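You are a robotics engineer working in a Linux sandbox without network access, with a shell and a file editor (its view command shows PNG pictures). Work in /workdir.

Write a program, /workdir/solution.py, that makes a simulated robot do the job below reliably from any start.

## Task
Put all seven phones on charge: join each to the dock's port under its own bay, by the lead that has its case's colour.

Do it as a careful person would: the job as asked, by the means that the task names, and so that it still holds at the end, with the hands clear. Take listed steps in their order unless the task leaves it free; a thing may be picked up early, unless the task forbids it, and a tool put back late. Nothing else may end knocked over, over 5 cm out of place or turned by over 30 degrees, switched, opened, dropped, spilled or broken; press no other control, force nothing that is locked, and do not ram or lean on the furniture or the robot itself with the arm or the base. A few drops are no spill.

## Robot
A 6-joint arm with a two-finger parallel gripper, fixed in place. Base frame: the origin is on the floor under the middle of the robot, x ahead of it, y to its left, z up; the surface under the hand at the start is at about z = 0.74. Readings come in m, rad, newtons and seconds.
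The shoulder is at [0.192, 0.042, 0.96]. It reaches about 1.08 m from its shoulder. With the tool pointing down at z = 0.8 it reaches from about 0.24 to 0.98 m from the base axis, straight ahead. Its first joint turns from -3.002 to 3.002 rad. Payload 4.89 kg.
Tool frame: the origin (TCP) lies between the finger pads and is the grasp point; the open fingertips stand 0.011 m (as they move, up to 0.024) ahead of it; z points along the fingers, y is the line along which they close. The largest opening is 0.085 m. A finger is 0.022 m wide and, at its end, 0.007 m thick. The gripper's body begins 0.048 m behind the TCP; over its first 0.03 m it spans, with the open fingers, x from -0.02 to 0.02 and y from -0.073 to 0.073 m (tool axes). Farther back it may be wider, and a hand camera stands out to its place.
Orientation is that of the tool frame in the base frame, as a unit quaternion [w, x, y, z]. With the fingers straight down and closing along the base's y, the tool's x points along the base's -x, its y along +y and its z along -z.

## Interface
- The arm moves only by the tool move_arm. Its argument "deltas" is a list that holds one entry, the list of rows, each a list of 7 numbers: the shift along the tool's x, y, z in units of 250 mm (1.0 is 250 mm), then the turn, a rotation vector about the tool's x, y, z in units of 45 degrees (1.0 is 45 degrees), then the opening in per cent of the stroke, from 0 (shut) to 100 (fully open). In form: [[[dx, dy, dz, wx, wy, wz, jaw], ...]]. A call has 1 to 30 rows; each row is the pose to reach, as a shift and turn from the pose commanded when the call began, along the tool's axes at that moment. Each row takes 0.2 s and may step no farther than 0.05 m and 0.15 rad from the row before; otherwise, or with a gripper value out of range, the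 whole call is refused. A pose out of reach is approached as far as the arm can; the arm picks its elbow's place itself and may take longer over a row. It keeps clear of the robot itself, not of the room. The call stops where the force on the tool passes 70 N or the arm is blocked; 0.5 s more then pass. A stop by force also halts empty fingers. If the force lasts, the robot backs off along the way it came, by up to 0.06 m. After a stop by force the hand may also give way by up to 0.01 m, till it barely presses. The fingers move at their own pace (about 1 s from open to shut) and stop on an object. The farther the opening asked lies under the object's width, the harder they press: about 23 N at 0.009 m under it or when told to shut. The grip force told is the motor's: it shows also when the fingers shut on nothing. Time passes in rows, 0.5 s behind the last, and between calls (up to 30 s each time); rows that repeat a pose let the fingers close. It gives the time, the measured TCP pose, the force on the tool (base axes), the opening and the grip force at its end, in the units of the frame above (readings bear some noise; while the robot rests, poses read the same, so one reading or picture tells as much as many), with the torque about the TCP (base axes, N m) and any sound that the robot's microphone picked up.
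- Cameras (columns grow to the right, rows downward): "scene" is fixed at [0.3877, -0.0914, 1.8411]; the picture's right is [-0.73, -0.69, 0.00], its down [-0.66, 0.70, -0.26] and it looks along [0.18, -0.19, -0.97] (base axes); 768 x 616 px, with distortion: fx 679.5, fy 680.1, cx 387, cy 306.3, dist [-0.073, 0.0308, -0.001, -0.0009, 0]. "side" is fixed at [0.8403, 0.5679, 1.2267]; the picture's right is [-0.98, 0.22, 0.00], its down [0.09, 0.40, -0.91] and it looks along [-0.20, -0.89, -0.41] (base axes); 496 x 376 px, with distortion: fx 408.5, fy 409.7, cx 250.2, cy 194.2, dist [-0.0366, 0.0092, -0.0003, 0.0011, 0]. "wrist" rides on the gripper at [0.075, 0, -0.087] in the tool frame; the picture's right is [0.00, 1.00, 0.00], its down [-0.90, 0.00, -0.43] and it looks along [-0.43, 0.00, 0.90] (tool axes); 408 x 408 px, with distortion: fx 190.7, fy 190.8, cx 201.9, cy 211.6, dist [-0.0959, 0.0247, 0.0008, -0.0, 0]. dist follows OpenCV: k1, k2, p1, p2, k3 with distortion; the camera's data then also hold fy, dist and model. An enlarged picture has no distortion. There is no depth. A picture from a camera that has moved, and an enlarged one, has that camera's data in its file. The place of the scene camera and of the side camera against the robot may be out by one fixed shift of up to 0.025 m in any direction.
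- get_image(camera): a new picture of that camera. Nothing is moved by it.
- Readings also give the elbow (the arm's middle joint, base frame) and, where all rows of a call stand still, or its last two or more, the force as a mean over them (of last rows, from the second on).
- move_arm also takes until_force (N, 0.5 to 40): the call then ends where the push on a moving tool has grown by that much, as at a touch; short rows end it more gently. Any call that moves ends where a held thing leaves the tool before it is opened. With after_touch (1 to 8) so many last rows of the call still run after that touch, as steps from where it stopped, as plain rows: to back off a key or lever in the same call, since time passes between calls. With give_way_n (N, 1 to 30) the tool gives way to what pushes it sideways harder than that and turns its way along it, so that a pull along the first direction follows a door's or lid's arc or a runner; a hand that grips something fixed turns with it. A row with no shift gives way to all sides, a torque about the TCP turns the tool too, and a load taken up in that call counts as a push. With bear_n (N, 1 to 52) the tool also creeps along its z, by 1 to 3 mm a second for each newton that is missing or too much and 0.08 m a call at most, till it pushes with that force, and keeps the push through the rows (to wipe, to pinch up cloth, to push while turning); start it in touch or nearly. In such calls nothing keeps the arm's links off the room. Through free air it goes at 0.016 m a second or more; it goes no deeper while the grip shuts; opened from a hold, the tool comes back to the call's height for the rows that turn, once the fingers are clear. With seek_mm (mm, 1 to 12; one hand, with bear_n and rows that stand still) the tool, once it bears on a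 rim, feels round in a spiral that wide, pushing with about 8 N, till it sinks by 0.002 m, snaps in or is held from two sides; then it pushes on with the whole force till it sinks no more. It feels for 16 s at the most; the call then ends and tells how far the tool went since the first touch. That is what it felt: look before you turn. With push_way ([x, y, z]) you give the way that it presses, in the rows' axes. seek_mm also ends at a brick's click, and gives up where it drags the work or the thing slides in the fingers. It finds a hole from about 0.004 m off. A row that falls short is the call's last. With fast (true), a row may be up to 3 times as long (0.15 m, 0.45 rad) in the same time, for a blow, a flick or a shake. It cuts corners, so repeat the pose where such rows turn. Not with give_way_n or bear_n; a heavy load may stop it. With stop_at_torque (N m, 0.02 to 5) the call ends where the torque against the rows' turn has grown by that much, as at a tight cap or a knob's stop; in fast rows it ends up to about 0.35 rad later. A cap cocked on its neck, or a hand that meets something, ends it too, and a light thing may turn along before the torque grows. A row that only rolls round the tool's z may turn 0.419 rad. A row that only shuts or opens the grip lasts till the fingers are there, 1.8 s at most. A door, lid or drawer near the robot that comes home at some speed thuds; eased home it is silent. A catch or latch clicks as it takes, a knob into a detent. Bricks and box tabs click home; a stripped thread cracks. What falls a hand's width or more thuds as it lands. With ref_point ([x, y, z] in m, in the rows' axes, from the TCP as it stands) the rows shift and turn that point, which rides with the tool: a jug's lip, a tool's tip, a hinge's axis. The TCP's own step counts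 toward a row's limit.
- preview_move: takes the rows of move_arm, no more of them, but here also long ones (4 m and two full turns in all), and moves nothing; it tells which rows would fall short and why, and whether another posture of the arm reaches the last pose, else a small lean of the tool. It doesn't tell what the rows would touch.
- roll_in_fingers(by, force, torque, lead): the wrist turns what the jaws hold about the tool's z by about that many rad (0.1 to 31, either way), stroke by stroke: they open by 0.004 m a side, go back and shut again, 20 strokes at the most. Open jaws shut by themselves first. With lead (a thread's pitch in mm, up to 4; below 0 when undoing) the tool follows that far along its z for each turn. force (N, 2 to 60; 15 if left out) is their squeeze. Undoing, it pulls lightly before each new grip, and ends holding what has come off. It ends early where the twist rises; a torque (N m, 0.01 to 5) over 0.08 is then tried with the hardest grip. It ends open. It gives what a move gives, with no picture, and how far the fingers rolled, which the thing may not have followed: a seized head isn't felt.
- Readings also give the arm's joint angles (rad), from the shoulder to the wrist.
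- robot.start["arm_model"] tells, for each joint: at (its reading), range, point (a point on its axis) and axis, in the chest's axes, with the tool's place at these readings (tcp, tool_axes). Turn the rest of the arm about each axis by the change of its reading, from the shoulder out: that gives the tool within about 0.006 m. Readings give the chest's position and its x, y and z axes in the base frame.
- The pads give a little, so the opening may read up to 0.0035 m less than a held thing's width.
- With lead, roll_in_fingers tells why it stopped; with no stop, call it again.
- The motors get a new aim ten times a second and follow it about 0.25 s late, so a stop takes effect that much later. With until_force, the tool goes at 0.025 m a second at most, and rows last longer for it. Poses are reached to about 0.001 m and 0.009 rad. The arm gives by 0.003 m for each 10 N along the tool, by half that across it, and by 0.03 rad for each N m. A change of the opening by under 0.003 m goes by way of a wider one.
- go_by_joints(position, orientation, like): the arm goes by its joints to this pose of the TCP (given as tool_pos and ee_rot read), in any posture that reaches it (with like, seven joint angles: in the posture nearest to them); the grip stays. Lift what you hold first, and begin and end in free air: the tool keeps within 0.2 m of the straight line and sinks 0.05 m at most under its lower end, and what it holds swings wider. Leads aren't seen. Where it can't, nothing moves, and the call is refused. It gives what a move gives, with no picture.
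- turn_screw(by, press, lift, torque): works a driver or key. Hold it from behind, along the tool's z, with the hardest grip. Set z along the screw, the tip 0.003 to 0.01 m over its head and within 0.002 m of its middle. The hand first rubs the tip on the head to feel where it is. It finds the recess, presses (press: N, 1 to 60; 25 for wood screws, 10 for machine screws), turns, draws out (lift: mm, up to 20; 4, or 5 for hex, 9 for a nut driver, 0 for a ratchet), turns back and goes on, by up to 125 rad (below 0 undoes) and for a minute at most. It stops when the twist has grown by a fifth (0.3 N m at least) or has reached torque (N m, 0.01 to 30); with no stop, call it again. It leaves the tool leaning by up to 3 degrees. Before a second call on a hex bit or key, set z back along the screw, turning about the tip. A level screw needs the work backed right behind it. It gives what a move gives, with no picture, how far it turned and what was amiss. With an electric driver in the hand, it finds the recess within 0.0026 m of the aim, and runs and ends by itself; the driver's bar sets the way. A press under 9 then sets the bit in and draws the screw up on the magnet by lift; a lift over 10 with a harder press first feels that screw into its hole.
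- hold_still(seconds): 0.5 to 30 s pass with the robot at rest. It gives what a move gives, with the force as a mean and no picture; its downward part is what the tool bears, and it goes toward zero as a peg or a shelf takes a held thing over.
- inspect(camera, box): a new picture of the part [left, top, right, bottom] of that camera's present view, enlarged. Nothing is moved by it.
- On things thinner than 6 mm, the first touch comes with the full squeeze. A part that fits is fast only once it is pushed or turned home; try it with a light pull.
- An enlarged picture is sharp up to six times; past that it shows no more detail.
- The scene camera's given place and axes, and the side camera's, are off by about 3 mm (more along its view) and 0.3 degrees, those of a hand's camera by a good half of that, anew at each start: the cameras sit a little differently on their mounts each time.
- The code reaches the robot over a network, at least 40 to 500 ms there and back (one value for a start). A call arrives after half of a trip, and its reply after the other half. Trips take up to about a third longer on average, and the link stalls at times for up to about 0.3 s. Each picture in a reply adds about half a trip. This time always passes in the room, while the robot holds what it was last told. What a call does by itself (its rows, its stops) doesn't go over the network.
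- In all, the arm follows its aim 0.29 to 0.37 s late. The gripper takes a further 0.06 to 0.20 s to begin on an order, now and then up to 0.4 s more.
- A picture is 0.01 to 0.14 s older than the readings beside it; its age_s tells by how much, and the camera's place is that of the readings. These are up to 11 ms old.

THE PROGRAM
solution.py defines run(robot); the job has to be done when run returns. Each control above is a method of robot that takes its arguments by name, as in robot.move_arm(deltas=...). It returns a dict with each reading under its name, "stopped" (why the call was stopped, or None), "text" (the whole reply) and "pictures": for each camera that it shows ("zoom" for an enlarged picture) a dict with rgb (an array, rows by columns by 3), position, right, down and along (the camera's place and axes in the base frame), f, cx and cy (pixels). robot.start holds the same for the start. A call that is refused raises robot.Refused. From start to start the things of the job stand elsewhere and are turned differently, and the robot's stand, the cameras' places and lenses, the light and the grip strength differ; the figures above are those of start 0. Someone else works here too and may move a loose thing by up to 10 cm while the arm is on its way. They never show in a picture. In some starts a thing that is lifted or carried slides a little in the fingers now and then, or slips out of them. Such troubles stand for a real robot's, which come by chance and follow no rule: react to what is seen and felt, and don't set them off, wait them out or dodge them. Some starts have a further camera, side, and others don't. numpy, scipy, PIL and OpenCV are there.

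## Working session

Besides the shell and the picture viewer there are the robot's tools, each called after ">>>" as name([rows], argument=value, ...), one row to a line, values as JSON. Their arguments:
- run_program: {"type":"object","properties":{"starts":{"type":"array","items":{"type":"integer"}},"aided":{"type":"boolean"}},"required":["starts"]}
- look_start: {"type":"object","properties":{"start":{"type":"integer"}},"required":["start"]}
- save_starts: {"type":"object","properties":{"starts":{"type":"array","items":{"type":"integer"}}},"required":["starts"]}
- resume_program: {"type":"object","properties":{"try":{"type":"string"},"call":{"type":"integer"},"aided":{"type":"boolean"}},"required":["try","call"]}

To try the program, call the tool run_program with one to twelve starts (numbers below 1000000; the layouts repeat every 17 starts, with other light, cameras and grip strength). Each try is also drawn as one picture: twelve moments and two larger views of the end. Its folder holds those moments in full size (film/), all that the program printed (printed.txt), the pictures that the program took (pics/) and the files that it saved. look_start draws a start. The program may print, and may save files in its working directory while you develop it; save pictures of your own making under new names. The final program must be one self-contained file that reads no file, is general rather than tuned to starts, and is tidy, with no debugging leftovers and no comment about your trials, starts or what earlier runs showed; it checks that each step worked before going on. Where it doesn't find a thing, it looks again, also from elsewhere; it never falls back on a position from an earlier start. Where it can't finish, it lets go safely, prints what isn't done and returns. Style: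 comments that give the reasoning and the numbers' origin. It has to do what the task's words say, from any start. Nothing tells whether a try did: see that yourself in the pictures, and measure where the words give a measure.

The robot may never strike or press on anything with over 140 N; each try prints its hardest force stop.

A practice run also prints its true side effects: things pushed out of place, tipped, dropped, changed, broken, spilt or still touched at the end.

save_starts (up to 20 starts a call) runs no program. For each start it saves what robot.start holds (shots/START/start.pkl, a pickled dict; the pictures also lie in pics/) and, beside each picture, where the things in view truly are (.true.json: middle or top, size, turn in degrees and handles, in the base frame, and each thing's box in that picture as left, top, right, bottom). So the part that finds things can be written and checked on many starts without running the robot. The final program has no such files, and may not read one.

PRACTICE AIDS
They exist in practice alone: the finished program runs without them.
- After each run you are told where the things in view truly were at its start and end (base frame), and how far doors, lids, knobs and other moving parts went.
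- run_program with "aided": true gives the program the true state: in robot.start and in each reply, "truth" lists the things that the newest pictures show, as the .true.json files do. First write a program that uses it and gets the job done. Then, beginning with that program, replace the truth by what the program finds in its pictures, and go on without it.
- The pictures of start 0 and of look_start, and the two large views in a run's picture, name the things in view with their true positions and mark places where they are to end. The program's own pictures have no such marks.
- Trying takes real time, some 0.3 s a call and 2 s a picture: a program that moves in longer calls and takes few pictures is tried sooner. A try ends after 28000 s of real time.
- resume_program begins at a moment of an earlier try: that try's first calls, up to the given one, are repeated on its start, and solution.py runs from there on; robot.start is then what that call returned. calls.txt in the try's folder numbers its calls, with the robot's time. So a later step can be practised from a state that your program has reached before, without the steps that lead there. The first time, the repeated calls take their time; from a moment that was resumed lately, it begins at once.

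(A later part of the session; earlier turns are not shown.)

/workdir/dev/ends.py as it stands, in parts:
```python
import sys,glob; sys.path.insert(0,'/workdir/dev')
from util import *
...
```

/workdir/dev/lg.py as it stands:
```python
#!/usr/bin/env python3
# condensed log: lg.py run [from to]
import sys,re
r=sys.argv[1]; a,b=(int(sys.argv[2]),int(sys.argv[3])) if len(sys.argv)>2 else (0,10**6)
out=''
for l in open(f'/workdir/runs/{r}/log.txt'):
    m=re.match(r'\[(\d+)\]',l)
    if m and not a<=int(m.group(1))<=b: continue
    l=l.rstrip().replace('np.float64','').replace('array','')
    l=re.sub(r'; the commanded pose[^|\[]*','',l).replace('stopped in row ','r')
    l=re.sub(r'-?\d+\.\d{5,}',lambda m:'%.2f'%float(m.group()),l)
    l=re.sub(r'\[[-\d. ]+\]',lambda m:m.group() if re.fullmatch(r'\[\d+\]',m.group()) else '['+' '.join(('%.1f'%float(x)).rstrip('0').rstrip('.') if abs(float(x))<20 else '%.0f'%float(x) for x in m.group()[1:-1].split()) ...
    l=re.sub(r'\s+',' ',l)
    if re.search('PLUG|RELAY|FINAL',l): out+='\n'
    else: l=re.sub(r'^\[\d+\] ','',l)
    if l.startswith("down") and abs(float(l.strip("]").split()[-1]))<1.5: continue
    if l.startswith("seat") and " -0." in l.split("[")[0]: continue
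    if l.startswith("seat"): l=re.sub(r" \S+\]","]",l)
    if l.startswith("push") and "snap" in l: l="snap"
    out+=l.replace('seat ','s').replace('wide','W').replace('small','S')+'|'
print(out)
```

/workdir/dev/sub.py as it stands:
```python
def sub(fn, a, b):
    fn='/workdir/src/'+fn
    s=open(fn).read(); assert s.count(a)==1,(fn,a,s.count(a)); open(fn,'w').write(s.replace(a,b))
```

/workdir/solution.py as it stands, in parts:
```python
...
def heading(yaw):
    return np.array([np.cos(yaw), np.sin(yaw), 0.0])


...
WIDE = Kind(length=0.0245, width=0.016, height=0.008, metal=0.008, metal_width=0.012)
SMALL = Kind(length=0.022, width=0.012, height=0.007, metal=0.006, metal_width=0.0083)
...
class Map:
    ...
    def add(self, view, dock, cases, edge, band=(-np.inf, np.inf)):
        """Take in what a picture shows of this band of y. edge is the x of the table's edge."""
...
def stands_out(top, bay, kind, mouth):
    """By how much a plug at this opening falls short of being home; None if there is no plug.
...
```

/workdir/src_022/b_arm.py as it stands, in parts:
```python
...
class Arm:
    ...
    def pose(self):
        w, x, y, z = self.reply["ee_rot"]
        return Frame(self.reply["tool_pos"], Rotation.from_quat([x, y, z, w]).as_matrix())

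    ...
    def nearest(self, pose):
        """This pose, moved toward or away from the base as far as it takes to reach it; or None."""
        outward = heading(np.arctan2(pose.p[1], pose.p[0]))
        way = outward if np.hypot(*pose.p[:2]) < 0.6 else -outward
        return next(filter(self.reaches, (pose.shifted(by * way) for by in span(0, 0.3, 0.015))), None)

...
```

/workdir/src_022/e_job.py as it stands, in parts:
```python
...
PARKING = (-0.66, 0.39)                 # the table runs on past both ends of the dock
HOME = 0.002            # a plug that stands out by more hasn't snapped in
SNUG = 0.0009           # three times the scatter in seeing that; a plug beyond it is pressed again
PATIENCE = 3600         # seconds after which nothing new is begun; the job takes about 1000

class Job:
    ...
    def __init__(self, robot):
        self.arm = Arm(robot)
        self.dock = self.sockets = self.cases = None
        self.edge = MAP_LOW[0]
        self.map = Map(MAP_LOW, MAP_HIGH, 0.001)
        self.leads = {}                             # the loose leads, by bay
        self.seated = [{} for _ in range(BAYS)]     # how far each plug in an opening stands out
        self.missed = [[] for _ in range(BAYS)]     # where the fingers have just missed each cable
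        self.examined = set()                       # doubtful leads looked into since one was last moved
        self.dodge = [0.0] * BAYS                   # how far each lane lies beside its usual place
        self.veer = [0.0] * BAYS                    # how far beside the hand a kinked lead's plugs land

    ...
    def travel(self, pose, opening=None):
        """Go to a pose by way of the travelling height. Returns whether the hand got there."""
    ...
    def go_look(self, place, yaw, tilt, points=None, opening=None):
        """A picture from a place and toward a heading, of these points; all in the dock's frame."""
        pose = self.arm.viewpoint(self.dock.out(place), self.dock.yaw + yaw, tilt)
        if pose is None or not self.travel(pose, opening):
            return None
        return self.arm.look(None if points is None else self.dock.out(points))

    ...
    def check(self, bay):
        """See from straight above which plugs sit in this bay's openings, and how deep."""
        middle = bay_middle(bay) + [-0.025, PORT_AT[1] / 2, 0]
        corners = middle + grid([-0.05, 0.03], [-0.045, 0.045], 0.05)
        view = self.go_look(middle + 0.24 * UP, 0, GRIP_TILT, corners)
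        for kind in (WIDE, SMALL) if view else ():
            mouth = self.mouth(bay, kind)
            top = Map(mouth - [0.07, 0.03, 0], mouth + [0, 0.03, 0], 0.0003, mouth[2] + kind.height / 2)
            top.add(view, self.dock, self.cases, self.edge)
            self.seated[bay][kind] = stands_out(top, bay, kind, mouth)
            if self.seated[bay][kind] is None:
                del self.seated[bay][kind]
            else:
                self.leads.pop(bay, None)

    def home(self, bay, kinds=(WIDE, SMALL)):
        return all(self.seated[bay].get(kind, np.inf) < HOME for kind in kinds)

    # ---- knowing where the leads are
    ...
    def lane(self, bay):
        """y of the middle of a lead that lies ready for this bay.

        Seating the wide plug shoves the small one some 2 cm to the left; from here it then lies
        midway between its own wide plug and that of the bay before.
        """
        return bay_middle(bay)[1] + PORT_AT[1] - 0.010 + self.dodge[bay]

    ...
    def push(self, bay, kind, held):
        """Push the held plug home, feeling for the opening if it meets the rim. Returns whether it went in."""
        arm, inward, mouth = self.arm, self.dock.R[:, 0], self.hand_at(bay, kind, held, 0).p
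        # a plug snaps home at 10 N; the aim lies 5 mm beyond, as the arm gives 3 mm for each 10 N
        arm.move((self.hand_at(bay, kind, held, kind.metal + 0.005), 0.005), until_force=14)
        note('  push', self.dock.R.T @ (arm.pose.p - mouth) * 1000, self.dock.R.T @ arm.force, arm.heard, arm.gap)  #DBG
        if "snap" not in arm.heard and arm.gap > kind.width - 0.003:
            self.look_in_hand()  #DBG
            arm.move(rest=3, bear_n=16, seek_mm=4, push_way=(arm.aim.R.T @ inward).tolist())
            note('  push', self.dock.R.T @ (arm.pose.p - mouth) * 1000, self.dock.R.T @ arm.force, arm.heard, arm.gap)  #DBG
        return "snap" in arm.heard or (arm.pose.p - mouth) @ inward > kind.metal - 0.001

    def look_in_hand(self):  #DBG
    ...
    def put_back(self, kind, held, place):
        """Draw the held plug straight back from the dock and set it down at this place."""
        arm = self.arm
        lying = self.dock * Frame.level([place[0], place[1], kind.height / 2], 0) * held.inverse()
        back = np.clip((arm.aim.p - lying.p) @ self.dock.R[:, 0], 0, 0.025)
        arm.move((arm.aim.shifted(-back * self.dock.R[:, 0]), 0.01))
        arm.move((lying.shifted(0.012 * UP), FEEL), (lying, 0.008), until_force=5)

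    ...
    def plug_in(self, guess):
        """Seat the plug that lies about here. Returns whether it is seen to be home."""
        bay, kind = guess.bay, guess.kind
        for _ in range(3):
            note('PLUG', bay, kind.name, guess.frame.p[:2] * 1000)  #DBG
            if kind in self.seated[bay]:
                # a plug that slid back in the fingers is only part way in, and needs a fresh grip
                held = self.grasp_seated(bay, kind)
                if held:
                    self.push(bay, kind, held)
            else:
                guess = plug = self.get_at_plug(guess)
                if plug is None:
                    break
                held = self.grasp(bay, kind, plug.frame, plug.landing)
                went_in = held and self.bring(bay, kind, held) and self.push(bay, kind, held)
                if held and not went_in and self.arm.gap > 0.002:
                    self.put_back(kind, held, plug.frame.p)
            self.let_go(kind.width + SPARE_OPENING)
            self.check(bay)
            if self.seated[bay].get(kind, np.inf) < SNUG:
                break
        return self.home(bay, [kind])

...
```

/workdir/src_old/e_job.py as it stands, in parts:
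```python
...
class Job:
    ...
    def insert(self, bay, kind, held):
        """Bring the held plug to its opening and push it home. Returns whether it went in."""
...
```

```bash
cd /workdir && cat > /tmp/e2.py <<'EOF'
import sys; sys.path.insert(0,'/workdir/dev')
from sub import sub
sub('b_arm.py','''        """This pose, moved toward or away from the base as far as it takes to reach it; or None."""
        outward = heading(np.arctan2(pose.p[1], pose.p[0]))
        way = outward if np.hypot(*pose.p[:2]) < 0.6 else -outward
''','''        """This pose, moved toward the middle of the arm's room as far as it takes to reach it; or None."""
        middle = 0.6 * heading(np.clip(np.arctan2(pose.p[1], pose.p[0]), -1.3, 1.3))
        way = heading(np.arctan2(middle[1] - pose.p[1], middle[0] - pose.p[0]))
''')
sub('e_job.py','''        if pose is None or not self.travel(pose, opening):
            return None
''','''        if pose is None:
            return None
        # a picture from a few centimetres short of the place serves as well
        if not self.travel(pose, opening) and np.hypot(*(self.arm.pose.p - pose.p)[:2]) > 0.05:
            return None
''')
sub('e_job.py','''HOME = 0.002            # a plug that stands out by more hasn't snapped in
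''','''HOME = 0.002            # a plug that stands out by more hasn't snapped in
SEEN_WITHIN = 0.0015    # at the end of the arm's reach the camera looks aslant and may be out by this
''')
sub('e_job.py','''        self.missed = [[] for''','''        self.snapped = set()                        # (bay, kind) of the plugs heard to snap in
        self.missed = [[] for''')
sub('e_job.py','''            self.seated[bay][kind] = stands_out(top, bay, kind, mouth)
            if self.seated[bay][kind] is None:
                del self.seated[bay][kind]
            else:
                self.leads.pop(bay, None)

    def home(self, bay, kinds=(WIDE, SMALL)):
        return all(self.seated[bay].get(kind, np.inf) < HOME for kind in kinds)
''','''            out = stands_out(top, bay, kind, mouth)
            if out is None or out > HOME + SEEN_WITHIN:
                self.snapped.discard((bay, kind))
            if out is None:
                self.seated[bay].pop(kind, None)
            else:
                self.seated[bay][kind] = out
                self.leads.pop(bay, None)

    def home(self, bay, kinds=(WIDE, SMALL)):
        """Whether these plugs are seen to be in; one that was heard to snap gets the benefit of the doubt."""
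        return all(self.seated[bay].get(kind, np.inf) < HOME + SEEN_WITHIN * ((bay, kind) in self.snapped)
                   for kind in kinds)
''')
sub('e_job.py','''        if "snap" not in arm.heard and arm.gap > kind.width - 0.003:
''','''        if "snap" not in arm.heard and (bay, kind) not in self.snapped and arm.gap > kind.width - 0.003:
''')
sub('e_job.py','''        return "snap" in arm.heard or (arm.pose.p - mouth) @ inward > kind.metal - 0.001
''','''        if "snap" in arm.heard:
            self.snapped.add((bay, kind))
        return "snap" in arm.heard or (arm.pose.p - mouth) @ inward > kind.metal - 0.001
''')
sub('e_job.py','''                if held:
                    self.put_back(kind, held, [-0.085, self.lane(bay) + aside])
''','''                if held:
                    self.snapped.discard((bay, kind))
                    self.put_back(kind, held, [-0.085, self.lane(bay) + aside])
''')
EOF
python3 /tmp/e2.py && ./build.sh && grep -n "def travel" -A32 solution.py | head -60; grep -n "heard" solution.py | grep -v DBG
```

```text
1503 solution.py
854:    def travel(self, pose, opening=None):
855-        """Go to a pose by way of the travelling height. Returns whether the hand got there."""
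856-        arm = self.arm
857-
858-        def raised(frame):
859-            return frame.shifted(max(0.0, self.dock.p[2] + TRAVEL - frame.p[2]) * UP)
860-
861-        legs = [(leg, FAST) for leg in (raised(arm.aim), raised(pose), pose)]
862-        stopped = arm.move(*legs, opening=opening)
863-        if stopped == OUT_OF_REACH and arm.aim.p[2] > self.dock.p[2] + TRAVEL - 0.01:
864-            # the joints' way may sink 5 cm under its lower end
865-            stopped = (arm.move((arm.aim.shifted(0.05 * UP), FAST)) not in (None, OUT_OF_REACH)
866-                       or arm.go_by_joints(raised(pose).shifted(0.05 * UP)) or arm.move((pose, FAST)))
867-        return not stopped
868-
869-    def go_look(self, place, yaw, tilt, points=None, opening=None):
870-        """A picture from a place and toward a heading, of these points; all in the dock's frame."""
871-        pose = self.arm.viewpoint(self.dock.out(place), self.dock.yaw + yaw, tilt)
872-        if pose is None:
873-            return None
874-        # a picture from a few centimetres short of the place serves as well
875-        if not self.travel(pose, opening) and np.hypot(*(self.arm.pose.p - pose.p)[:2]) > 0.05:
876-            return None
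877-        return self.arm.look(None if points is None else self.dock.out(points))
878-
879-    def descend(self, pose, opening):
880-        """Feel down to a pose, from above all that stands here. Returns whether nothing was in the way."""
881-        if not self.travel(Frame([*pose.p[:2], self.dock.p[2] + TRAVEL - 0.035], pose.R), opening):
882-            return False
883-        self.arm.move((pose.shifted(0.010 * UP), FEEL), (pose.shifted(-0.002 * UP), 0.008), until_force=3)
884-        note('  down', pose.R.T @ (self.arm.pose.p - pose.p) * 1000)  #DBG
885-        return self.arm.pose.p[2] < pose.p[2] + 0.002       # a cable under a finger is 3.6 mm
886-
225:        self.heard = ""
304:        self.heard = ""
324:        self.heard += str(self.reply.get("heard", ""))
846:        self.snapped = set()                        # (bay, kind) of the plugs heard to snap in
996:        """Whether these plugs are seen to be in; one that was heard to snap gets the benefit of the doubt."""
1369:        if "snap" not in arm.heard and (bay, kind) not in self.snapped and arm.gap > kind.width - 0.003:
1373:        if "snap" in arm.heard:
1375:        return "snap" in arm.heard or (arm.pose.p - mouth) @ inward > kind.metal - 0.001
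```

>>> run_program(starts=[256,257,258,259,260,262,264,265,267,269,270,271])

```text
start 256: the program ran to its end; ended at 966 s after 357 calls; force stops 0; side effects: none; picture: runs/023_start256/film.png
truly, at the start (base frame, m): green charging lead middle [0.498, -0.152, 0.742]; green wide plug middle [0.557, -0.237, 0.744], turned -133.0 degrees; green small plug middle [0.586, -0.204, 0.743], turned -133.0 degrees; orange charging lead middle [0.595, -0.017, 0.743]; orange wide plug middle [0.685, -0.067, 0.744], turned -107.0 degrees; orange small plug middle [0.699, -0.024, 0.743], turned -107.0 degrees; purple charging lead middle [0.593, -0.059, 0.743]; purple wide plug middle [0.615, -0.16, 0.744], turned -154.0 degrees; purple small plug middle [0.655, -0.142, 0.743], turned -154.0 degrees; white charging lead middle [0.339, -0.298, 0.742]; white wide plug middle [0.41, -0.373, 0.744], turned -124.0 degrees; white small plug middle [0.434, -0.336, 0.743], turned -124.0 degrees; red charging lead middle [0.434, -0.259, 0.742]; red wide plug middle [0.505, -0.334, 0.744], turned -124.0 degrees; red small plug middle [0.529, -0.298, 0.743], turned -124.0 degrees; blue charging lead middle [0.207, -0.428, 0.742]
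truly, at the end (base frame, m): green charging lead middle [0.666, -0.094, 0.764]; green wide plug middle [0.721, -0.178, 0.764], turned -135.0 degrees; green small plug middle [0.742, -0.154, 0.799], turned -135.0 degrees; orange charging lead middle [0.603, -0.157, 0.765]; orange wide plug middle [0.659, -0.24, 0.764], turned -135.0 degrees; orange small plug middle [0.679, -0.217, 0.799], turned -135.0 degrees; purple charging lead middle [0.539, -0.22, 0.765]; purple wide plug middle [0.596, -0.302, 0.764], turned -135.0 degrees; purple small plug middle [0.617, -0.279, 0.799], turned -135.0 degrees; white charging lead middle [0.478, -0.282, 0.764]; white wide plug middle [0.534, -0.364, 0.764], turned -135.0 degrees; white small plug middle [0.554, -0.342, 0.799], turned -135.0 degrees; red charging lead middle [0.415, -0.344, 0.764]; red wide plug middle [0.472, -0.427, 0.764], turned -135.0 degrees; red small plug middle [0.492, -0.404, 0.799], turned -135.0 degrees; blue charging lead middle [0.354, -0.405, 0.764]
All seven phones are connected.
1161 46 {'calls': 357}

start 257: the program ran to its end; ended at 965 s after 379 calls; force stops 0; side effects: none; picture: runs/023_start257/film.png
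truly, at the start (base frame, m): green charging lead middle [0.611, -0.112, 0.742]; green wide plug middle [0.632, -0.213, 0.744], turned -156.0 degrees; green small plug middle [0.672, -0.195, 0.743], turned -156.0 degrees; orange charging lead middle [0.77, -0.076, 0.742]; orange wide plug middle [0.865, -0.117, 0.744], turned -101.0 degrees; orange small plug middle [0.873, -0.073, 0.743], turned -101.0 degrees; purple charging lead middle [0.679, -0.166, 0.742]; purple wide plug middle [0.71, -0.261, 0.744], turned -105.0 degrees; purple small plug middle [0.721, -0.218, 0.743], turned -105.0 degrees; white charging lead middle [0.473, -0.288, 0.742]; white wide plug middle [0.564, -0.337, 0.744], turned -106.0 degrees; white small plug middle [0.576, -0.295, 0.743], turned -106.0 degrees; red charging lead middle [0.604, -0.248, 0.742]; red wide plug middle [0.63, -0.348, 0.744], turned -153.0 degrees; red small plug middle [0.669, -0.328, 0.743], turned -153.0 degrees; blue charging lead middle [0.374, -0.623, 0.742]
truly, at the end (base frame, m): green charging lead middle [0.807, -0.095, 0.764]; green wide plug middle [0.862, -0.177, 0.764], turned -135.0 degrees; green small plug middle [0.883, -0.155, 0.799], turned -135.0 degrees; orange charging lead middle [0.75, -0.152, 0.765]; orange wide plug middle [0.8, -0.24, 0.764], turned -135.0 degrees; orange small plug middle [0.82, -0.218, 0.799], turned -135.0 degrees; purple charging lead middle [0.738, -0.213, 0.769]; purple wide plug middle [0.738, -0.302, 0.764], turned -135.0 degrees; purple small plug middle [0.757, -0.28, 0.799], turned -135.0 degrees; white charging lead middle [0.62, -0.281, 0.764]; white wide plug middle [0.676, -0.364, 0.764], turned -135.0 degrees; white small plug middle [0.696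, -0.342, 0.799], turned -135.0 degrees; red charging lead middle [0.557, -0.344, 0.765]; red wide plug middle [0.613, -0.426, 0.764], turned -135.0 degrees; red small plug middle [0.633, -0.404, 0.799], turned -135.0 degrees; blue charging lead middle [0.496, -0.405, 0.764]
All seven phones are connected.
1184 54 {'calls': 379}

start 258: the program ran to its end; ended at 1029 s after 383 calls; force stops 0; side effects: none; picture: runs/023_start258/film.png
truly, at the start (base frame, m): green charging lead middle [0.487, -0.12, 0.742]; green wide plug middle [0.535, -0.215, 0.744], turned -144.0 degrees; green small plug middle [0.558, -0.187, 0.743], turned -147.0 degrees; orange charging lead middle [0.693, -0.014, 0.742]; orange wide plug middle [0.748, -0.101, 0.744], turned -136.0 degrees; orange small plug middle [0.779, -0.07, 0.743], turned -136.0 degrees; purple charging lead middle [0.577, -0.128, 0.742]; purple wide plug middle [0.628, -0.218, 0.744], turned -139.0 degrees; purple small plug middle [0.661, -0.189, 0.743], turned -139.0 degrees; white charging lead middle [0.366, -0.266, 0.742]; white wide plug middle [0.408, -0.361, 0.744], turned -144.0 degrees; white small plug middle [0.443, -0.334, 0.743], turned -144.0 degrees; red charging lead middle [0.458, -0.196, 0.742]; red wide plug middle [0.496, -0.29, 0.744], turned -148.0 degrees; red small plug middle [0.516, -0.279, 0.743], turned -154.0 degrees; blue charging lead middle [0.198, -0.514, 0.742]
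truly, at the end (base frame, m): green charging lead middle [0.665, -0.095, 0.764]; green wide plug middle [0.721, -0.177, 0.764], turned -135.0 degrees; green small plug middle [0.741, -0.155, 0.799], turned -135.0 degrees; orange charging lead middle [0.603, -0.156, 0.765]; orange wide plug middle [0.659, -0.24, 0.764], turned -135.0 degrees; orange small plug middle [0.679, -0.217, 0.799], turned -135.0 degrees; purple charging lead middle [0.541, -0.218, 0.765]; purple wide plug middle [0.597, -0.302, 0.764], turned -135.0 degrees; purple small plug middle [0.617, -0.28, 0.799], turned -135.0 degrees; white charging lead middle [0.477, -0.283, 0.753]; white wide plug middle [0.534, -0.364, 0.764], turned -135.0 degrees; white small plug middle [0.552, -0.339, 0.792], turned -136.0 degrees; red charging lead middle [0.416, -0.344, 0.764]; red wide plug middle [0.472, -0.426, 0.764], turned -135.0 degrees; red small plug middle [0.492, -0.404, 0.799], turned -135.0 degrees; blue charging lead middle [0.355, -0.405, 0.765]
All seven phones are connected.
1213 51 {'calls': 383}

start 259: the program ran to its end; ended at 995 s after 360 calls; force stops 0; side effects: none; picture: runs/023_start259/film.png
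truly, at the start (base frame, m): green charging lead middle [0.619, -0.219, 0.742]; green wide plug middle [0.675, -0.308, 0.744], turned -139.0 degrees; green small plug middle [0.704, -0.276, 0.743], turned -135.0 degrees; orange charging lead middle [0.731, -0.108, 0.742]; orange wide plug middle [0.821, -0.159, 0.744], turned -107.0 degrees; orange small plug middle [0.834, -0.116, 0.743], turned -107.0 degrees; purple charging lead middle [0.647, -0.204, 0.744]; purple wide plug middle [0.755, -0.242, 0.744], turned -103.0 degrees; purple small plug middle [0.739, -0.177, 0.743], turned -95.0 degrees; white charging lead middle [0.46, -0.338, 0.742]; white wide plug middle [0.533, -0.411, 0.744], turned -123.0 degrees; white small plug middle [0.557, -0.374, 0.743], turned -123.0 degrees; red charging lead middle [0.512, -0.231, 0.742]; red wide plug middle [0.591, -0.298, 0.744], turned -118.0 degrees; red small plug middle [0.611, -0.259, 0.743], turned -118.0 degrees; blue charging lead middle [0.338, -0.557, 0.742]
truly, at the end (base frame, m): green charging lead middle [0.771, -0.13, 0.764]; green wide plug middle [0.827, -0.213, 0.764], turned -135.0 degrees; green small plug middle [0.848, -0.19, 0.799], turned -135.0 degrees; orange charging lead middle [0.709, -0.191, 0.765]; orange wide plug middle [0.765, -0.275, 0.764], turned -135.0 degrees; orange small plug middle [0.785, -0.253, 0.799], turned -135.0 degrees; purple charging lead middle [0.65, -0.251, 0.765]; purple wide plug middle [0.703, -0.337, 0.764], turned -135.0 degrees; purple small plug middle [0.723, -0.315, 0.799], turned -135.0 degrees; white charging lead middle [0.585, -0.317, 0.764]; white wide plug middle [0.641, -0.399, 0.764], turned -135.0 degrees; white small plug middle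 [0.661, -0.377, 0.799], turned -135.0 degrees; red charging lead middle [0.522, -0.379, 0.764]; red wide plug middle [0.578, -0.462, 0.764], turned -135.0 degrees; red small plug middle [0.598, -0.439, 0.799], turned -135.0 degrees; blue charging lead middle [0.46, -0.441, 0.764]
All seven phones are connected.
1139 50 {'calls': 360}

start 260: the program ran to its end; ended at 985 s after 362 calls; force stops 0; side effects: none; picture: runs/023_start260/film.png
truly, at the start (base frame, m): green charging lead middle [0.554, -0.104, 0.743]; green wide plug middle [0.564, -0.209, 0.744], turned -167.0 degrees; green small plug middle [0.592, -0.194, 0.744], turned -171.0 degrees; orange charging lead middle [0.811, -0.038, 0.742]; orange wide plug middle [0.88, -0.114, 0.744], turned -126.0 degrees; orange small plug middle [0.906, -0.078, 0.743], turned -126.0 degrees; purple charging lead middle [0.621, -0.139, 0.744]; purple wide plug middle [0.655, -0.236, 0.744], turned -151.0 degrees; purple small plug middle [0.693, -0.214, 0.743], turned -149.0 degrees; white charging lead middle [0.468, -0.295, 0.742]; white wide plug middle [0.497, -0.394, 0.744], turned -151.0 degrees; white small plug middle [0.536, -0.372, 0.743], turned -151.0 degrees; red charging lead middle [0.518, -0.214, 0.742]; red wide plug middle [0.578, -0.286, 0.744], turned -143.0 degrees; red small plug middle [0.613, -0.259, 0.743], turned -143.0 degrees; blue charging lead middle [0.317, -0.476, 0.742]
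truly, at the end (base frame, m): green charging lead middle [0.737, -0.094, 0.764]; green wide plug middle [0.792, -0.178, 0.764], turned -135.0 degrees; green small plug middle [0.812, -0.155, 0.799], turned -135.0 degrees; orange charging lead middle [0.674, -0.156, 0.765]; orange wide plug middle [0.73, -0.24, 0.764], turned -135.0 degrees; orange small plug middle [0.749, -0.218, 0.799], turned -135.0 degrees; purple charging lead middle [0.611, -0.219, 0.764]; purple wide plug middle [0.667, -0.302, 0.764], turned -135.0 degrees; purple small plug middle [0.687, -0.28, 0.799], turned -135.0 degrees; white charging lead middle [0.55, -0.281, 0.764]; white wide plug middle [0.605, -0.364, 0.764], turned -135.0 degrees; white small plug middle [0.625, -0.342, 0.799], turned -135.0 degrees; red charging lead middle [0.471, -0.368, 0.765]; red wide plug middle [0.542, -0.427, 0.764], turned -135.0 degrees; red small plug middle [0.563, -0.405, 0.799], turned -135.0 degrees; blue charging lead middle [0.425, -0.405, 0.764]
All seven phones are connected.
1133 48 {'calls': 362}

start 262: the program ran to its end; ended at 919 s after 355 calls; force stops 0; side effects: none; picture: runs/023_start262/film.png
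truly, at the start (base frame, m): green charging lead middle [0.689, -0.186, 0.742]; green wide plug middle [0.749, -0.27, 0.744], turned -132.0 degrees; green small plug middle [0.779, -0.237, 0.743], turned -132.0 degrees; orange charging lead middle [0.821, -0.058, 0.743]; orange wide plug middle [0.911, -0.11, 0.744], turned -107.0 degrees; orange small plug middle [0.923, -0.067, 0.743], turned -110.0 degrees; purple charging lead middle [0.774, -0.048, 0.744]; purple wide plug middle [0.785, -0.15, 0.744], turned -161.0 degrees; purple small plug middle [0.826, -0.138, 0.744], turned -161.0 degrees; white charging lead middle [0.574, -0.336, 0.742]; white wide plug middle [0.622, -0.429, 0.744], turned -139.0 degrees; white small plug middle [0.655, -0.399, 0.743], turned -139.0 degrees; red charging lead middle [0.571, -0.233, 0.742]; red wide plug middle [0.624, -0.322, 0.744], turned -137.0 degrees; red small plug middle [0.656, -0.291, 0.743], turned -137.0 degrees; blue charging lead middle [0.424, -0.489, 0.742]
truly, at the end (base frame, m): green charging lead middle [0.842, -0.13, 0.764]; green wide plug middle [0.898, -0.213, 0.764], turned -135.0 degrees; green small plug middle [0.918, -0.19, 0.799], turned -135.0 degrees; orange charging lead middle [0.779, -0.192, 0.764]; orange wide plug middle [0.835, -0.275, 0.764], turned -135.0 degrees; orange small plug middle [0.856, -0.253, 0.799], turned -135.0 degrees; purple charging lead middle [0.718, -0.253, 0.765]; purple wide plug middle [0.773, -0.338, 0.764], turned -135.0 degrees; purple small plug middle [0.794, -0.315, 0.799], turned -135.0 degrees; white charging lead middle [0.655, -0.317, 0.764]; white wide plug middle [0.711, -0.399, 0.764], turned -135.0 degrees; white small plug middle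 [0.732, -0.377, 0.799], turned -135.0 degrees; red charging lead middle [0.592, -0.379, 0.765]; red wide plug middle [0.649, -0.462, 0.764], turned -135.0 degrees; red small plug middle [0.669, -0.439, 0.799], turned -135.0 degrees; blue charging lead middle [0.531, -0.441, 0.764]
All seven phones are connected.
1185 52 {'calls': 355}

start 264: the program ran to its end; ended at 1326 s after 520 calls; force stops 0; side effects: none; picture: runs/023_start264/film.png
truly, at the start (base frame, m): green charging lead middle [0.336, -0.389, 0.742]; green wide plug middle [0.41, -0.46, 0.744], turned -121.0 degrees; green small plug middle [0.433, -0.422, 0.743], turned -121.0 degrees; orange charging lead middle [0.696, -0.267, 0.742]; orange wide plug middle [0.717, -0.369, 0.744], turned -156.0 degrees; orange small plug middle [0.757, -0.351, 0.743], turned -156.0 degrees; purple charging lead middle [0.475, -0.369, 0.742]; purple wide plug middle [0.54, -0.449, 0.744], turned -128.0 degrees; purple small plug middle [0.567, -0.414, 0.743], turned -128.0 degrees; white charging lead middle [0.285, -0.491, 0.743]; white wide plug middle [0.305, -0.593, 0.744], turned -156.0 degrees; white small plug middle [0.344, -0.574, 0.743], turned -157.0 degrees; red charging lead middle [0.282, -0.46, 0.744]; red wide plug middle [0.362, -0.526, 0.744], turned -116.0 degrees; red small plug middle [0.382, -0.487, 0.743], turned -121.0 degrees; blue charging lead middle [0.09, -0.781, 0.742]
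truly, at the end (base frame, m): green charging lead middle [0.522, -0.339, 0.742]; green wide plug middle [0.603, -0.418, 0.744], turned -123.0 degrees; green small plug middle [0.616, -0.355, 0.743], turned -126.0 degrees; orange charging lead middle [0.498, -0.403, 0.764]; orange wide plug middle [0.553, -0.487, 0.764], turned -135.0 degrees; orange small plug middle [0.573, -0.465, 0.799], turned -135.0 degrees; purple charging lead middle [0.435, -0.466, 0.765]; purple wide plug middle [0.49, -0.55, 0.764], turned -135.0 degrees; purple small plug middle [0.511, -0.527, 0.799], turned -135.0 degrees; white charging lead middle [0.372, -0.529, 0.764]; white wide plug middle [0.428, -0.612, 0.764], turned -135.0 degrees; white small plug middle [0.448, -0.59, 0.799], turned -135.0 degrees; red charging lead middle [0.309, -0.592, 0.764]; red wide plug middle [0.366, -0.674, 0.764], turned -135.0 degrees; red small plug middle [0.386, -0.652, 0.799], turned -135.0 degrees; blue charging lead middle [0.248, -0.653, 0.764]
Not done: phone 1 from the left isn't connected
1417 75 {'calls': 520}

start 265: the program ran to its end; ended at 967 s after 379 calls; force stops 0; side effects: none; picture: runs/023_start265/film.png
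truly, at the start (base frame, m): green charging lead middle [0.618, -0.124, 0.742]; green wide plug middle [0.657, -0.22, 0.744], turned -146.0 degrees; green small plug middle [0.693, -0.195, 0.743], turned -146.0 degrees; orange charging lead middle [0.7, 0.003, 0.742]; orange wide plug middle [0.78, -0.062, 0.744], turned -117.0 degrees; orange small plug middle [0.8, -0.023, 0.743], turned -117.0 degrees; purple charging lead middle [0.741, -0.106, 0.742]; purple wide plug middle [0.833, -0.153, 0.744], turned -105.0 degrees; purple small plug middle [0.844, -0.111, 0.743], turned -105.0 degrees; white charging lead middle [0.475, -0.251, 0.743]; white wide plug middle [0.557, -0.314, 0.744], turned -115.0 degrees; white small plug middle [0.575, -0.274, 0.744], turned -116.0 degrees; red charging lead middle [0.55, -0.256, 0.742]; red wide plug middle [0.624, -0.328, 0.744], turned -122.0 degrees; red small plug middle [0.647, -0.291, 0.743], turned -122.0 degrees; blue charging lead middle [0.368, -0.408, 0.743]
truly, at the end (base frame, m): green charging lead middle [0.806, -0.095, 0.764]; green wide plug middle [0.862, -0.178, 0.764], turned -135.0 degrees; green small plug middle [0.882, -0.155, 0.799], turned -135.0 degrees; orange charging lead middle [0.744, -0.156, 0.765]; orange wide plug middle [0.8, -0.24, 0.764], turned -135.0 degrees; orange small plug middle [0.82, -0.218, 0.799], turned -135.0 degrees; purple charging lead middle [0.682, -0.218, 0.765]; purple wide plug middle [0.738, -0.302, 0.764], turned -135.0 degrees; purple small plug middle [0.758, -0.28, 0.799], turned -135.0 degrees; white charging lead middle [0.62, -0.281, 0.764]; white wide plug middle [0.676, -0.364, 0.764], turned -135.0 degrees; white small plug middle [0.696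, -0.342, 0.799], turned -135.0 degrees; red charging lead middle [0.557, -0.344, 0.764]; red wide plug middle [0.614, -0.426, 0.764], turned -135.0 degrees; red small plug middle [0.634, -0.404, 0.799], turned -135.0 degrees; blue charging lead middle [0.495, -0.405, 0.765]
All seven phones are connected.
1234 52 {'calls': 379}

start 267: the program ran to its end; ended at 2179 s after 806 calls; force stops 0; side effects: none; picture: runs/023_start267/film.png
truly, at the start (base frame, m): green charging lead middle [0.484, -0.24, 0.742]; green wide plug middle [0.552, -0.318, 0.744], turned -126.0 degrees; green small plug middle [0.578, -0.282, 0.743], turned -126.0 degrees; orange charging lead middle [0.613, -0.135, 0.742]; orange wide plug middle [0.699, -0.192, 0.744], turned -111.0 degrees; orange small plug middle [0.715, -0.151, 0.743], turned -111.0 degrees; purple charging lead middle [0.605, -0.242, 0.742]; purple wide plug middle [0.686, -0.307, 0.744], turned -117.0 degrees; purple small plug middle [0.705, -0.268, 0.743], turned -117.0 degrees; white charging lead middle [0.351, -0.422, 0.742]; white wide plug middle [0.445, -0.464, 0.744], turned -102.0 degrees; white small plug middle [0.454, -0.421, 0.743], turned -102.0 degrees; red charging lead middle [0.444, -0.342, 0.742]; red wide plug middle [0.521, -0.412, 0.744], turned -120.0 degrees; red small plug middle [0.542, -0.373, 0.743], turned -120.0 degrees; blue charging lead middle [0.249, -0.568, 0.742]
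truly, at the end (base frame, m): green charging lead middle [0.701, -0.201, 0.764]; green wide plug middle [0.756, -0.283, 0.764], turned -135.0 degrees; green small plug middle [0.777, -0.261, 0.799], turned -135.0 degrees; orange charging lead middle [0.638, -0.262, 0.765]; orange wide plug middle [0.694, -0.346, 0.764], turned -135.0 degrees; orange small plug middle [0.714, -0.323, 0.799], turned -135.0 degrees; purple charging lead middle [0.577, -0.324, 0.765]; purple wide plug middle [0.632, -0.408, 0.764], turned -135.0 degrees; purple small plug middle [0.652, -0.385, 0.799], turned -135.0 degrees; white charging lead middle [0.515, -0.386, 0.764]; white wide plug middle [0.57, -0.47, 0.764], turned -135.0 degrees; white small plug middle [0.59, -0.447, 0.799], turned -135.0 degrees; red charging lead middle [0.417, -0.445, 0.749]; red wide plug middle [0.508, -0.532, 0.764], turned -135.0 degrees; red small plug middle [0.495, -0.435, 0.745], turned -135.0 degrees; blue charging lead middle [0.389, -0.511, 0.765]
Not done: phone 5 from the left isn't connected
2683 95 {'calls': 806}

start 269: the program ran to its end; ended at 1054 s after 368 calls; force stops 0; side effects: none; picture: runs/023_start269/film.png
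truly, at the start (base frame, m): green charging lead middle [0.639, -0.155, 0.742]; green wide plug middle [0.687, -0.246, 0.744], turned -140.0 degrees; green small plug middle [0.721, -0.217, 0.743], turned -140.0 degrees; orange charging lead middle [0.708, 0.006, 0.742]; orange wide plug middle [0.773, -0.075, 0.744], turned -129.0 degrees; orange small plug middle [0.8, -0.041, 0.743], turned -129.0 degrees; purple charging lead middle [0.528, -0.105, 0.74]; purple wide plug middle [0.603, -0.181, 0.744], turned -125.0 degrees; purple small plug middle [0.619, -0.142, 0.744], turned -128.0 degrees; white charging lead middle [0.532, -0.301, 0.743]; white wide plug middle [0.582, -0.392, 0.744], turned -142.0 degrees; white small plug middle [0.613, -0.363, 0.744], turned -140.0 degrees; red charging lead middle [0.569, -0.273, 0.743]; red wide plug middle [0.648, -0.338, 0.744], turned -118.0 degrees; red small plug middle [0.67, -0.3, 0.743], turned -118.0 degrees; blue charging lead middle [0.365, -0.284, 0.742]
truly, at the end (base frame, m): green charging lead middle [0.806, -0.095, 0.764]; green wide plug middle [0.862, -0.178, 0.764], turned -135.0 degrees; green small plug middle [0.883, -0.155, 0.799], turned -135.0 degrees; orange charging lead middle [0.745, -0.155, 0.765]; orange wide plug middle [0.8, -0.24, 0.764], turned -135.0 degrees; orange small plug middle [0.82, -0.217, 0.799], turned -135.0 degrees; purple charging lead middle [0.682, -0.219, 0.764]; purple wide plug middle [0.738, -0.302, 0.764], turned -135.0 degrees; purple small plug middle [0.758, -0.28, 0.799], turned -135.0 degrees; white charging lead middle [0.62, -0.281, 0.764]; white wide plug middle [0.676, -0.364, 0.764], turned -135.0 degrees; white small plug middle [0.696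, -0.342, 0.799], turned -135.0 degrees; red charging lead middle [0.554, -0.348, 0.764]; red wide plug middle [0.614, -0.427, 0.764], turned -135.0 degrees; red small plug middle [0.633, -0.404, 0.799], turned -135.0 degrees; blue charging lead middle [0.496, -0.405, 0.765]
All seven phones are connected.
1280 52 {'calls': 368}

start 270: the program ran to its end; ended at 947 s after 347 calls; force stops 0; side effects: none; picture: runs/023_start270/film.png
truly, at the start (base frame, m): green charging lead middle [0.677, -0.175, 0.742]; green wide plug middle [0.682, -0.278, 0.744], turned -164.0 degrees; green small plug middle [0.725, -0.266, 0.743], turned -164.0 degrees; orange charging lead middle [0.812, -0.098, 0.742]; orange wide plug middle [0.863, -0.187, 0.744], turned -138.0 degrees; orange small plug middle [0.896, -0.158, 0.743], turned -138.0 degrees; purple charging lead middle [0.716, -0.113, 0.742]; purple wide plug middle [0.753, -0.21, 0.744], turned -147.0 degrees; purple small plug middle [0.79, -0.186, 0.743], turned -147.0 degrees; white charging lead middle [0.505, -0.355, 0.742]; white wide plug middle [0.566, -0.438, 0.744], turned -131.0 degrees; white small plug middle [0.595, -0.405, 0.743], turned -131.0 degrees; red charging lead middle [0.562, -0.25, 0.742]; red wide plug middle [0.6, -0.346, 0.744], turned -146.0 degrees; red small plug middle [0.636, -0.322, 0.743], turned -146.0 degrees; blue charging lead middle [0.41, -0.493, 0.742]
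truly, at the end (base frame, m): green charging lead middle [0.807, -0.165, 0.764]; green wide plug middle [0.863, -0.248, 0.764], turned -135.0 degrees; green small plug middle [0.883, -0.226, 0.799], turned -135.0 degrees; orange charging lead middle [0.744, -0.227, 0.764]; orange wide plug middle [0.8, -0.31, 0.764], turned -135.0 degrees; orange small plug middle [0.82, -0.288, 0.799], turned -135.0 degrees; purple charging lead middle [0.682, -0.289, 0.765]; purple wide plug middle [0.738, -0.373, 0.764], turned -135.0 degrees; purple small plug middle [0.758, -0.351, 0.799], turned -135.0 degrees; white charging lead middle [0.62, -0.352, 0.764]; white wide plug middle [0.676, -0.435, 0.764], turned -135.0 degrees; white small plug middle [0.696, -0.413, 0.799], turned -135.0 degrees; red charging lead middle [0.558, -0.414, 0.765]; red wide plug middle [0.613, -0.497, 0.764], turned -135.0 degrees; red small plug middle [0.633, -0.475, 0.799], turned -135.0 degrees; blue charging lead middle [0.496, -0.476, 0.765]
All seven phones are connected.
1152 49 {'calls': 347}

start 271: the program ran to its end; ended at 1061 s after 390 calls; force stops 0; side effects: none; picture: runs/023_start271/film.png
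truly, at the start (base frame, m): green charging lead middle [0.563, -0.164, 0.742]; green wide plug middle [0.579, -0.262, 0.744], turned -167.0 degrees; green small plug middle [0.621, -0.252, 0.743], turned -167.0 degrees; orange charging lead middle [0.649, -0.034, 0.742]; orange wide plug middle [0.71, -0.118, 0.744], turned -132.0 degrees; orange small plug middle [0.739, -0.085, 0.743], turned -132.0 degrees; purple charging lead middle [0.581, -0.089, 0.742]; purple wide plug middle [0.612, -0.187, 0.744], turned -150.0 degrees; purple small plug middle [0.65, -0.166, 0.743], turned -150.0 degrees; white charging lead middle [0.413, -0.325, 0.743]; white wide plug middle [0.46, -0.418, 0.744], turned -141.0 degrees; white small plug middle [0.492, -0.388, 0.743], turned -143.0 degrees; red charging lead middle [0.404, -0.267, 0.743]; red wide plug middle [0.484, -0.33, 0.744], turned -116.0 degrees; red small plug middle [0.504, -0.293, 0.743], turned -117.0 degrees; blue charging lead middle [0.3, -0.48, 0.742]
truly, at the end (base frame, m): green charging lead middle [0.69, -0.142, 0.764]; green wide plug middle [0.756, -0.213, 0.764], turned -135.0 degrees; green small plug middle [0.776, -0.191, 0.799], turned -135.0 degrees; orange charging lead middle [0.639, -0.191, 0.765]; orange wide plug middle [0.694, -0.275, 0.764], turned -135.0 degrees; orange small plug middle [0.714, -0.253, 0.799], turned -135.0 degrees; purple charging lead middle [0.576, -0.254, 0.765]; purple wide plug middle [0.632, -0.338, 0.764], turned -135.0 degrees; purple small plug middle [0.652, -0.315, 0.799], turned -135.0 degrees; white charging lead middle [0.514, -0.317, 0.765]; white wide plug middle [0.57, -0.4, 0.764], turned -135.0 degrees; white small plug middle [0.589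, -0.378, 0.799], turned -135.0 degrees; red charging lead middle [0.451, -0.38, 0.764]; red wide plug middle [0.507, -0.462, 0.764], turned -135.0 degrees; red small plug middle [0.528, -0.44, 0.799], turned -135.0 degrees; blue charging lead middle [0.391, -0.439, 0.764]
All seven phones are connected.
1246 55 {'calls': 390}
```

```bash
cd /workdir; cp -r src src_023; grep -n "PLUG 3 small" -A22 runs/023_start258/log.txt | cut -d: -f2- | cut -c1-210 | sed 's/^[0-9]*-//' ; grep "seat 3" runs/023_start258/log.txt | tail -2
```

```text
[204] PLUG 3 small [-61.47  16.82]
[206]   plug 0.89 [np.float64(0.67)] [-57.49  27.95] 12
[206]   room -6 0.0
[208]   down [ 1.08  0.15 -0.13]
[209]   grip 0.0124 5
 the held thing left the tool; the commanded pose is now the measured one |  | [0.5 0.3 0. ] []
[211]   push [9.36 0.12 1.26] [0.14 0.57 0.  ]  0.0
[215]   seat 3 wide 0.89 [1. 0.]
[215]   seat 3 small 0.86 [-1.8  0.8]
[215] PLUG 3 small [-57.49  27.95]
[217]   down [ 0.01 -0.86  0.68]
[218]   grip 0.0 5
[222]   seat 3 wide 0.89 [1.4 0. ]
[222]   seat 3 small 0.85 [-1.  0.]
[222] PLUG 3 small [-57.49  27.95]
[224]   down [ 1.14 -0.37  2.08]
[225]   grip 0.0 5
[229]   seat 3 wide 0.89 [1.2 0. ]
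[229]   seat 3 small 0.83 [-0.6 -0.8]
[230] RELAY 6 for 4 from [-245.25 -275.26] to -500 under [] 381 True
[232]   cable 0 0.79 [-0. -0.]
[234]   down [-1.43  0.5  -0.6 ]
[235]   pinch 0.0026
[244]   laid [-58. -40.  -5.] [-59.  37.  -1.] 385 [-42.  39.] v0
[244] RELAY 4 for 4 from [-254.21  371.42] to -128 under [] 381 False
[246]   cable 0 0.79 [-0.6  0.6]
[248]   down [-0.01  0.62 -0.2 ]
[249]   pinch 0.0029
[259]   laid [-96. -16.   0.] [-95.  58.  -1.] 381 [-17.  58.] v2
[259] RELAY 4 for 4 from [-255.77 -109.66] to -128 under [] 381 True
[261]   cable 0 0.83 [-0.6  1.2]
[263]   down [-0.19 -0.35 -0.2 ]
[264]   pinch 0.0029
[271]   laid [-94. -33.   8.] [-95.  39.   1.] 385 [-38.  42.] v2
[271] PLUG 4 wide [ -94.07 -161.06]
[273]   plug 0.91 [np.float64(0.73)] [ -94.54 -161.98] 5
[273]   room -4 0.0
[376]   seat 3 wide 0.9 [1.2 0. ]
[376]   seat 3 small 0.83 [-0.4 -0.8]
```

```bash
cd /workdir && python3 dev/lg.py 023_start264 0 200 | cut -c1-260
```

```text
dock 0.73 [452 -596 740] -44.5|dock 0.7 [453 -596 740] -45.0|table 740.33 0.04 edge -0.29|fit 20 20 0.19 [0.9 -0.6 -4.3 0.8 0.1 -0.5] [0.1 0 -0.1]|dock [454 -596 740] -45.00|
[26] RELAY 2 for 0 from [-215 162] to -200 under [] 385 True|cable 0 0.82 [-1.2 0.6]|pinch 0.0029|laid [-94 -29 8] [-92 36 0] 385 [-38 36] v0|
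[40] RELAY 0 for 0 from [-295 47] to 224 under [] 377 True|cable 0 0.84 [-1.2 -0.6]|pinch 0.0027|laid [-95 -28 6] [-93 36 -1] 381 [-35 36] v0|
[54] PLUG 0 W [-95 196]|plug 0.92 [(0.72)] [-95 196] 5|room -4 0.0|grip 0.0161 5|> r13: the held thing left the tool| | [0.3 0 -0.8] []|push [3.2 -0.9 -0.2] [0.2 0.2 -0.8] 0.0|s0 W 0.58 [-3.4]|
[65] PLUG 0 W [-95 196]|grip 0.0001 5|s0 W 0.58 [-3.8]|
[72] PLUG 0 W [-95 196]|down [0 1.1 1.7]|grip 0.0 5|s0 W 0.58 [-3.6]|
[79] UNPLUG 0 W|down [0.2 0.2 1.8]|grip 0.0 5|s0 W 0.58 [-3.4]|
[86] UNPLUG 0 W|down [0.2 -0.2 2.2]|grip 0.0003 5|s0 W 0.58 [-3.4]|
[93] UNPLUG 0 W|down [0.2 -0.2 2.4]|grip 0.0 5|s0 W 0.57 [-3.2]|
[100] UNPLUG 0 W|down [0.2 -0.6 2.4]|grip 0.0 5|s0 W 0.58 [-3.8]|
[107] RELAY 1 for 1 from [-130 418] to 136 under [] 369 False|cable 0 0.84 [-0.6 0.6]|pinch 0.0029|laid [-99 -46 -0] [-82 23 -4] 385 [-46 34] v0|
[121] PLUG 1 W [-99 90]|plug 0.92 [(0.73)] [-100 89] -3|room -4 0.0|grip 0.0162 5|snap|s1 W 0.92 [1]|s1 S 0.2 [-11]|
[132] PLUG 1 S [-47 177]|plug 0.92 [(0.74)] [-46 176] -11|room -6 0.0|grip 0.0127 5|snap|s1 W 0.92 [0.8]|s1 S 0.92 [1.2]|
[143] RELAY 4 for 2 from [-283 -48] to 340 under [] 381 True|cable 0 0.83 [-0.6 -0.6]|pinch 0.0026|laid [-98 -45 -1] [-92 41 2] 381 [-45 41] v0|
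[157] RELAY 2 for 2 from [-256 -200] to 48 under [] 385 True|cable 0 0.84 [-1.2 -0.6]|pinch 0.0028|laid [-94 -50 -6] [-93 40 0] 381 [-51 40] v0|
[172] PLUG 2 W [-94 -2]|plug 0.92 [(0.73)] [-94 -0.8] -3|room -4 0.0|grip 0.0159 5|snap|s2 W 0.92 [1.2]|
[183] PLUG 2 S [-60 106]|plug 0.91 [(0.72)] [-62 113] 8|room -6 0.0|grip 0.0124 5|snap|s2 W 0.92 [0.8]|s2 S 0.91 [1.4]|EXAMINE 3 -0.03 169 190|EXAMINE 3 -0.3 169 190|EXAMINE 3 -0.14 177 190|BRUSH [-232 -19.7] -19|down [-0.1 -0.2 2.4]|
```

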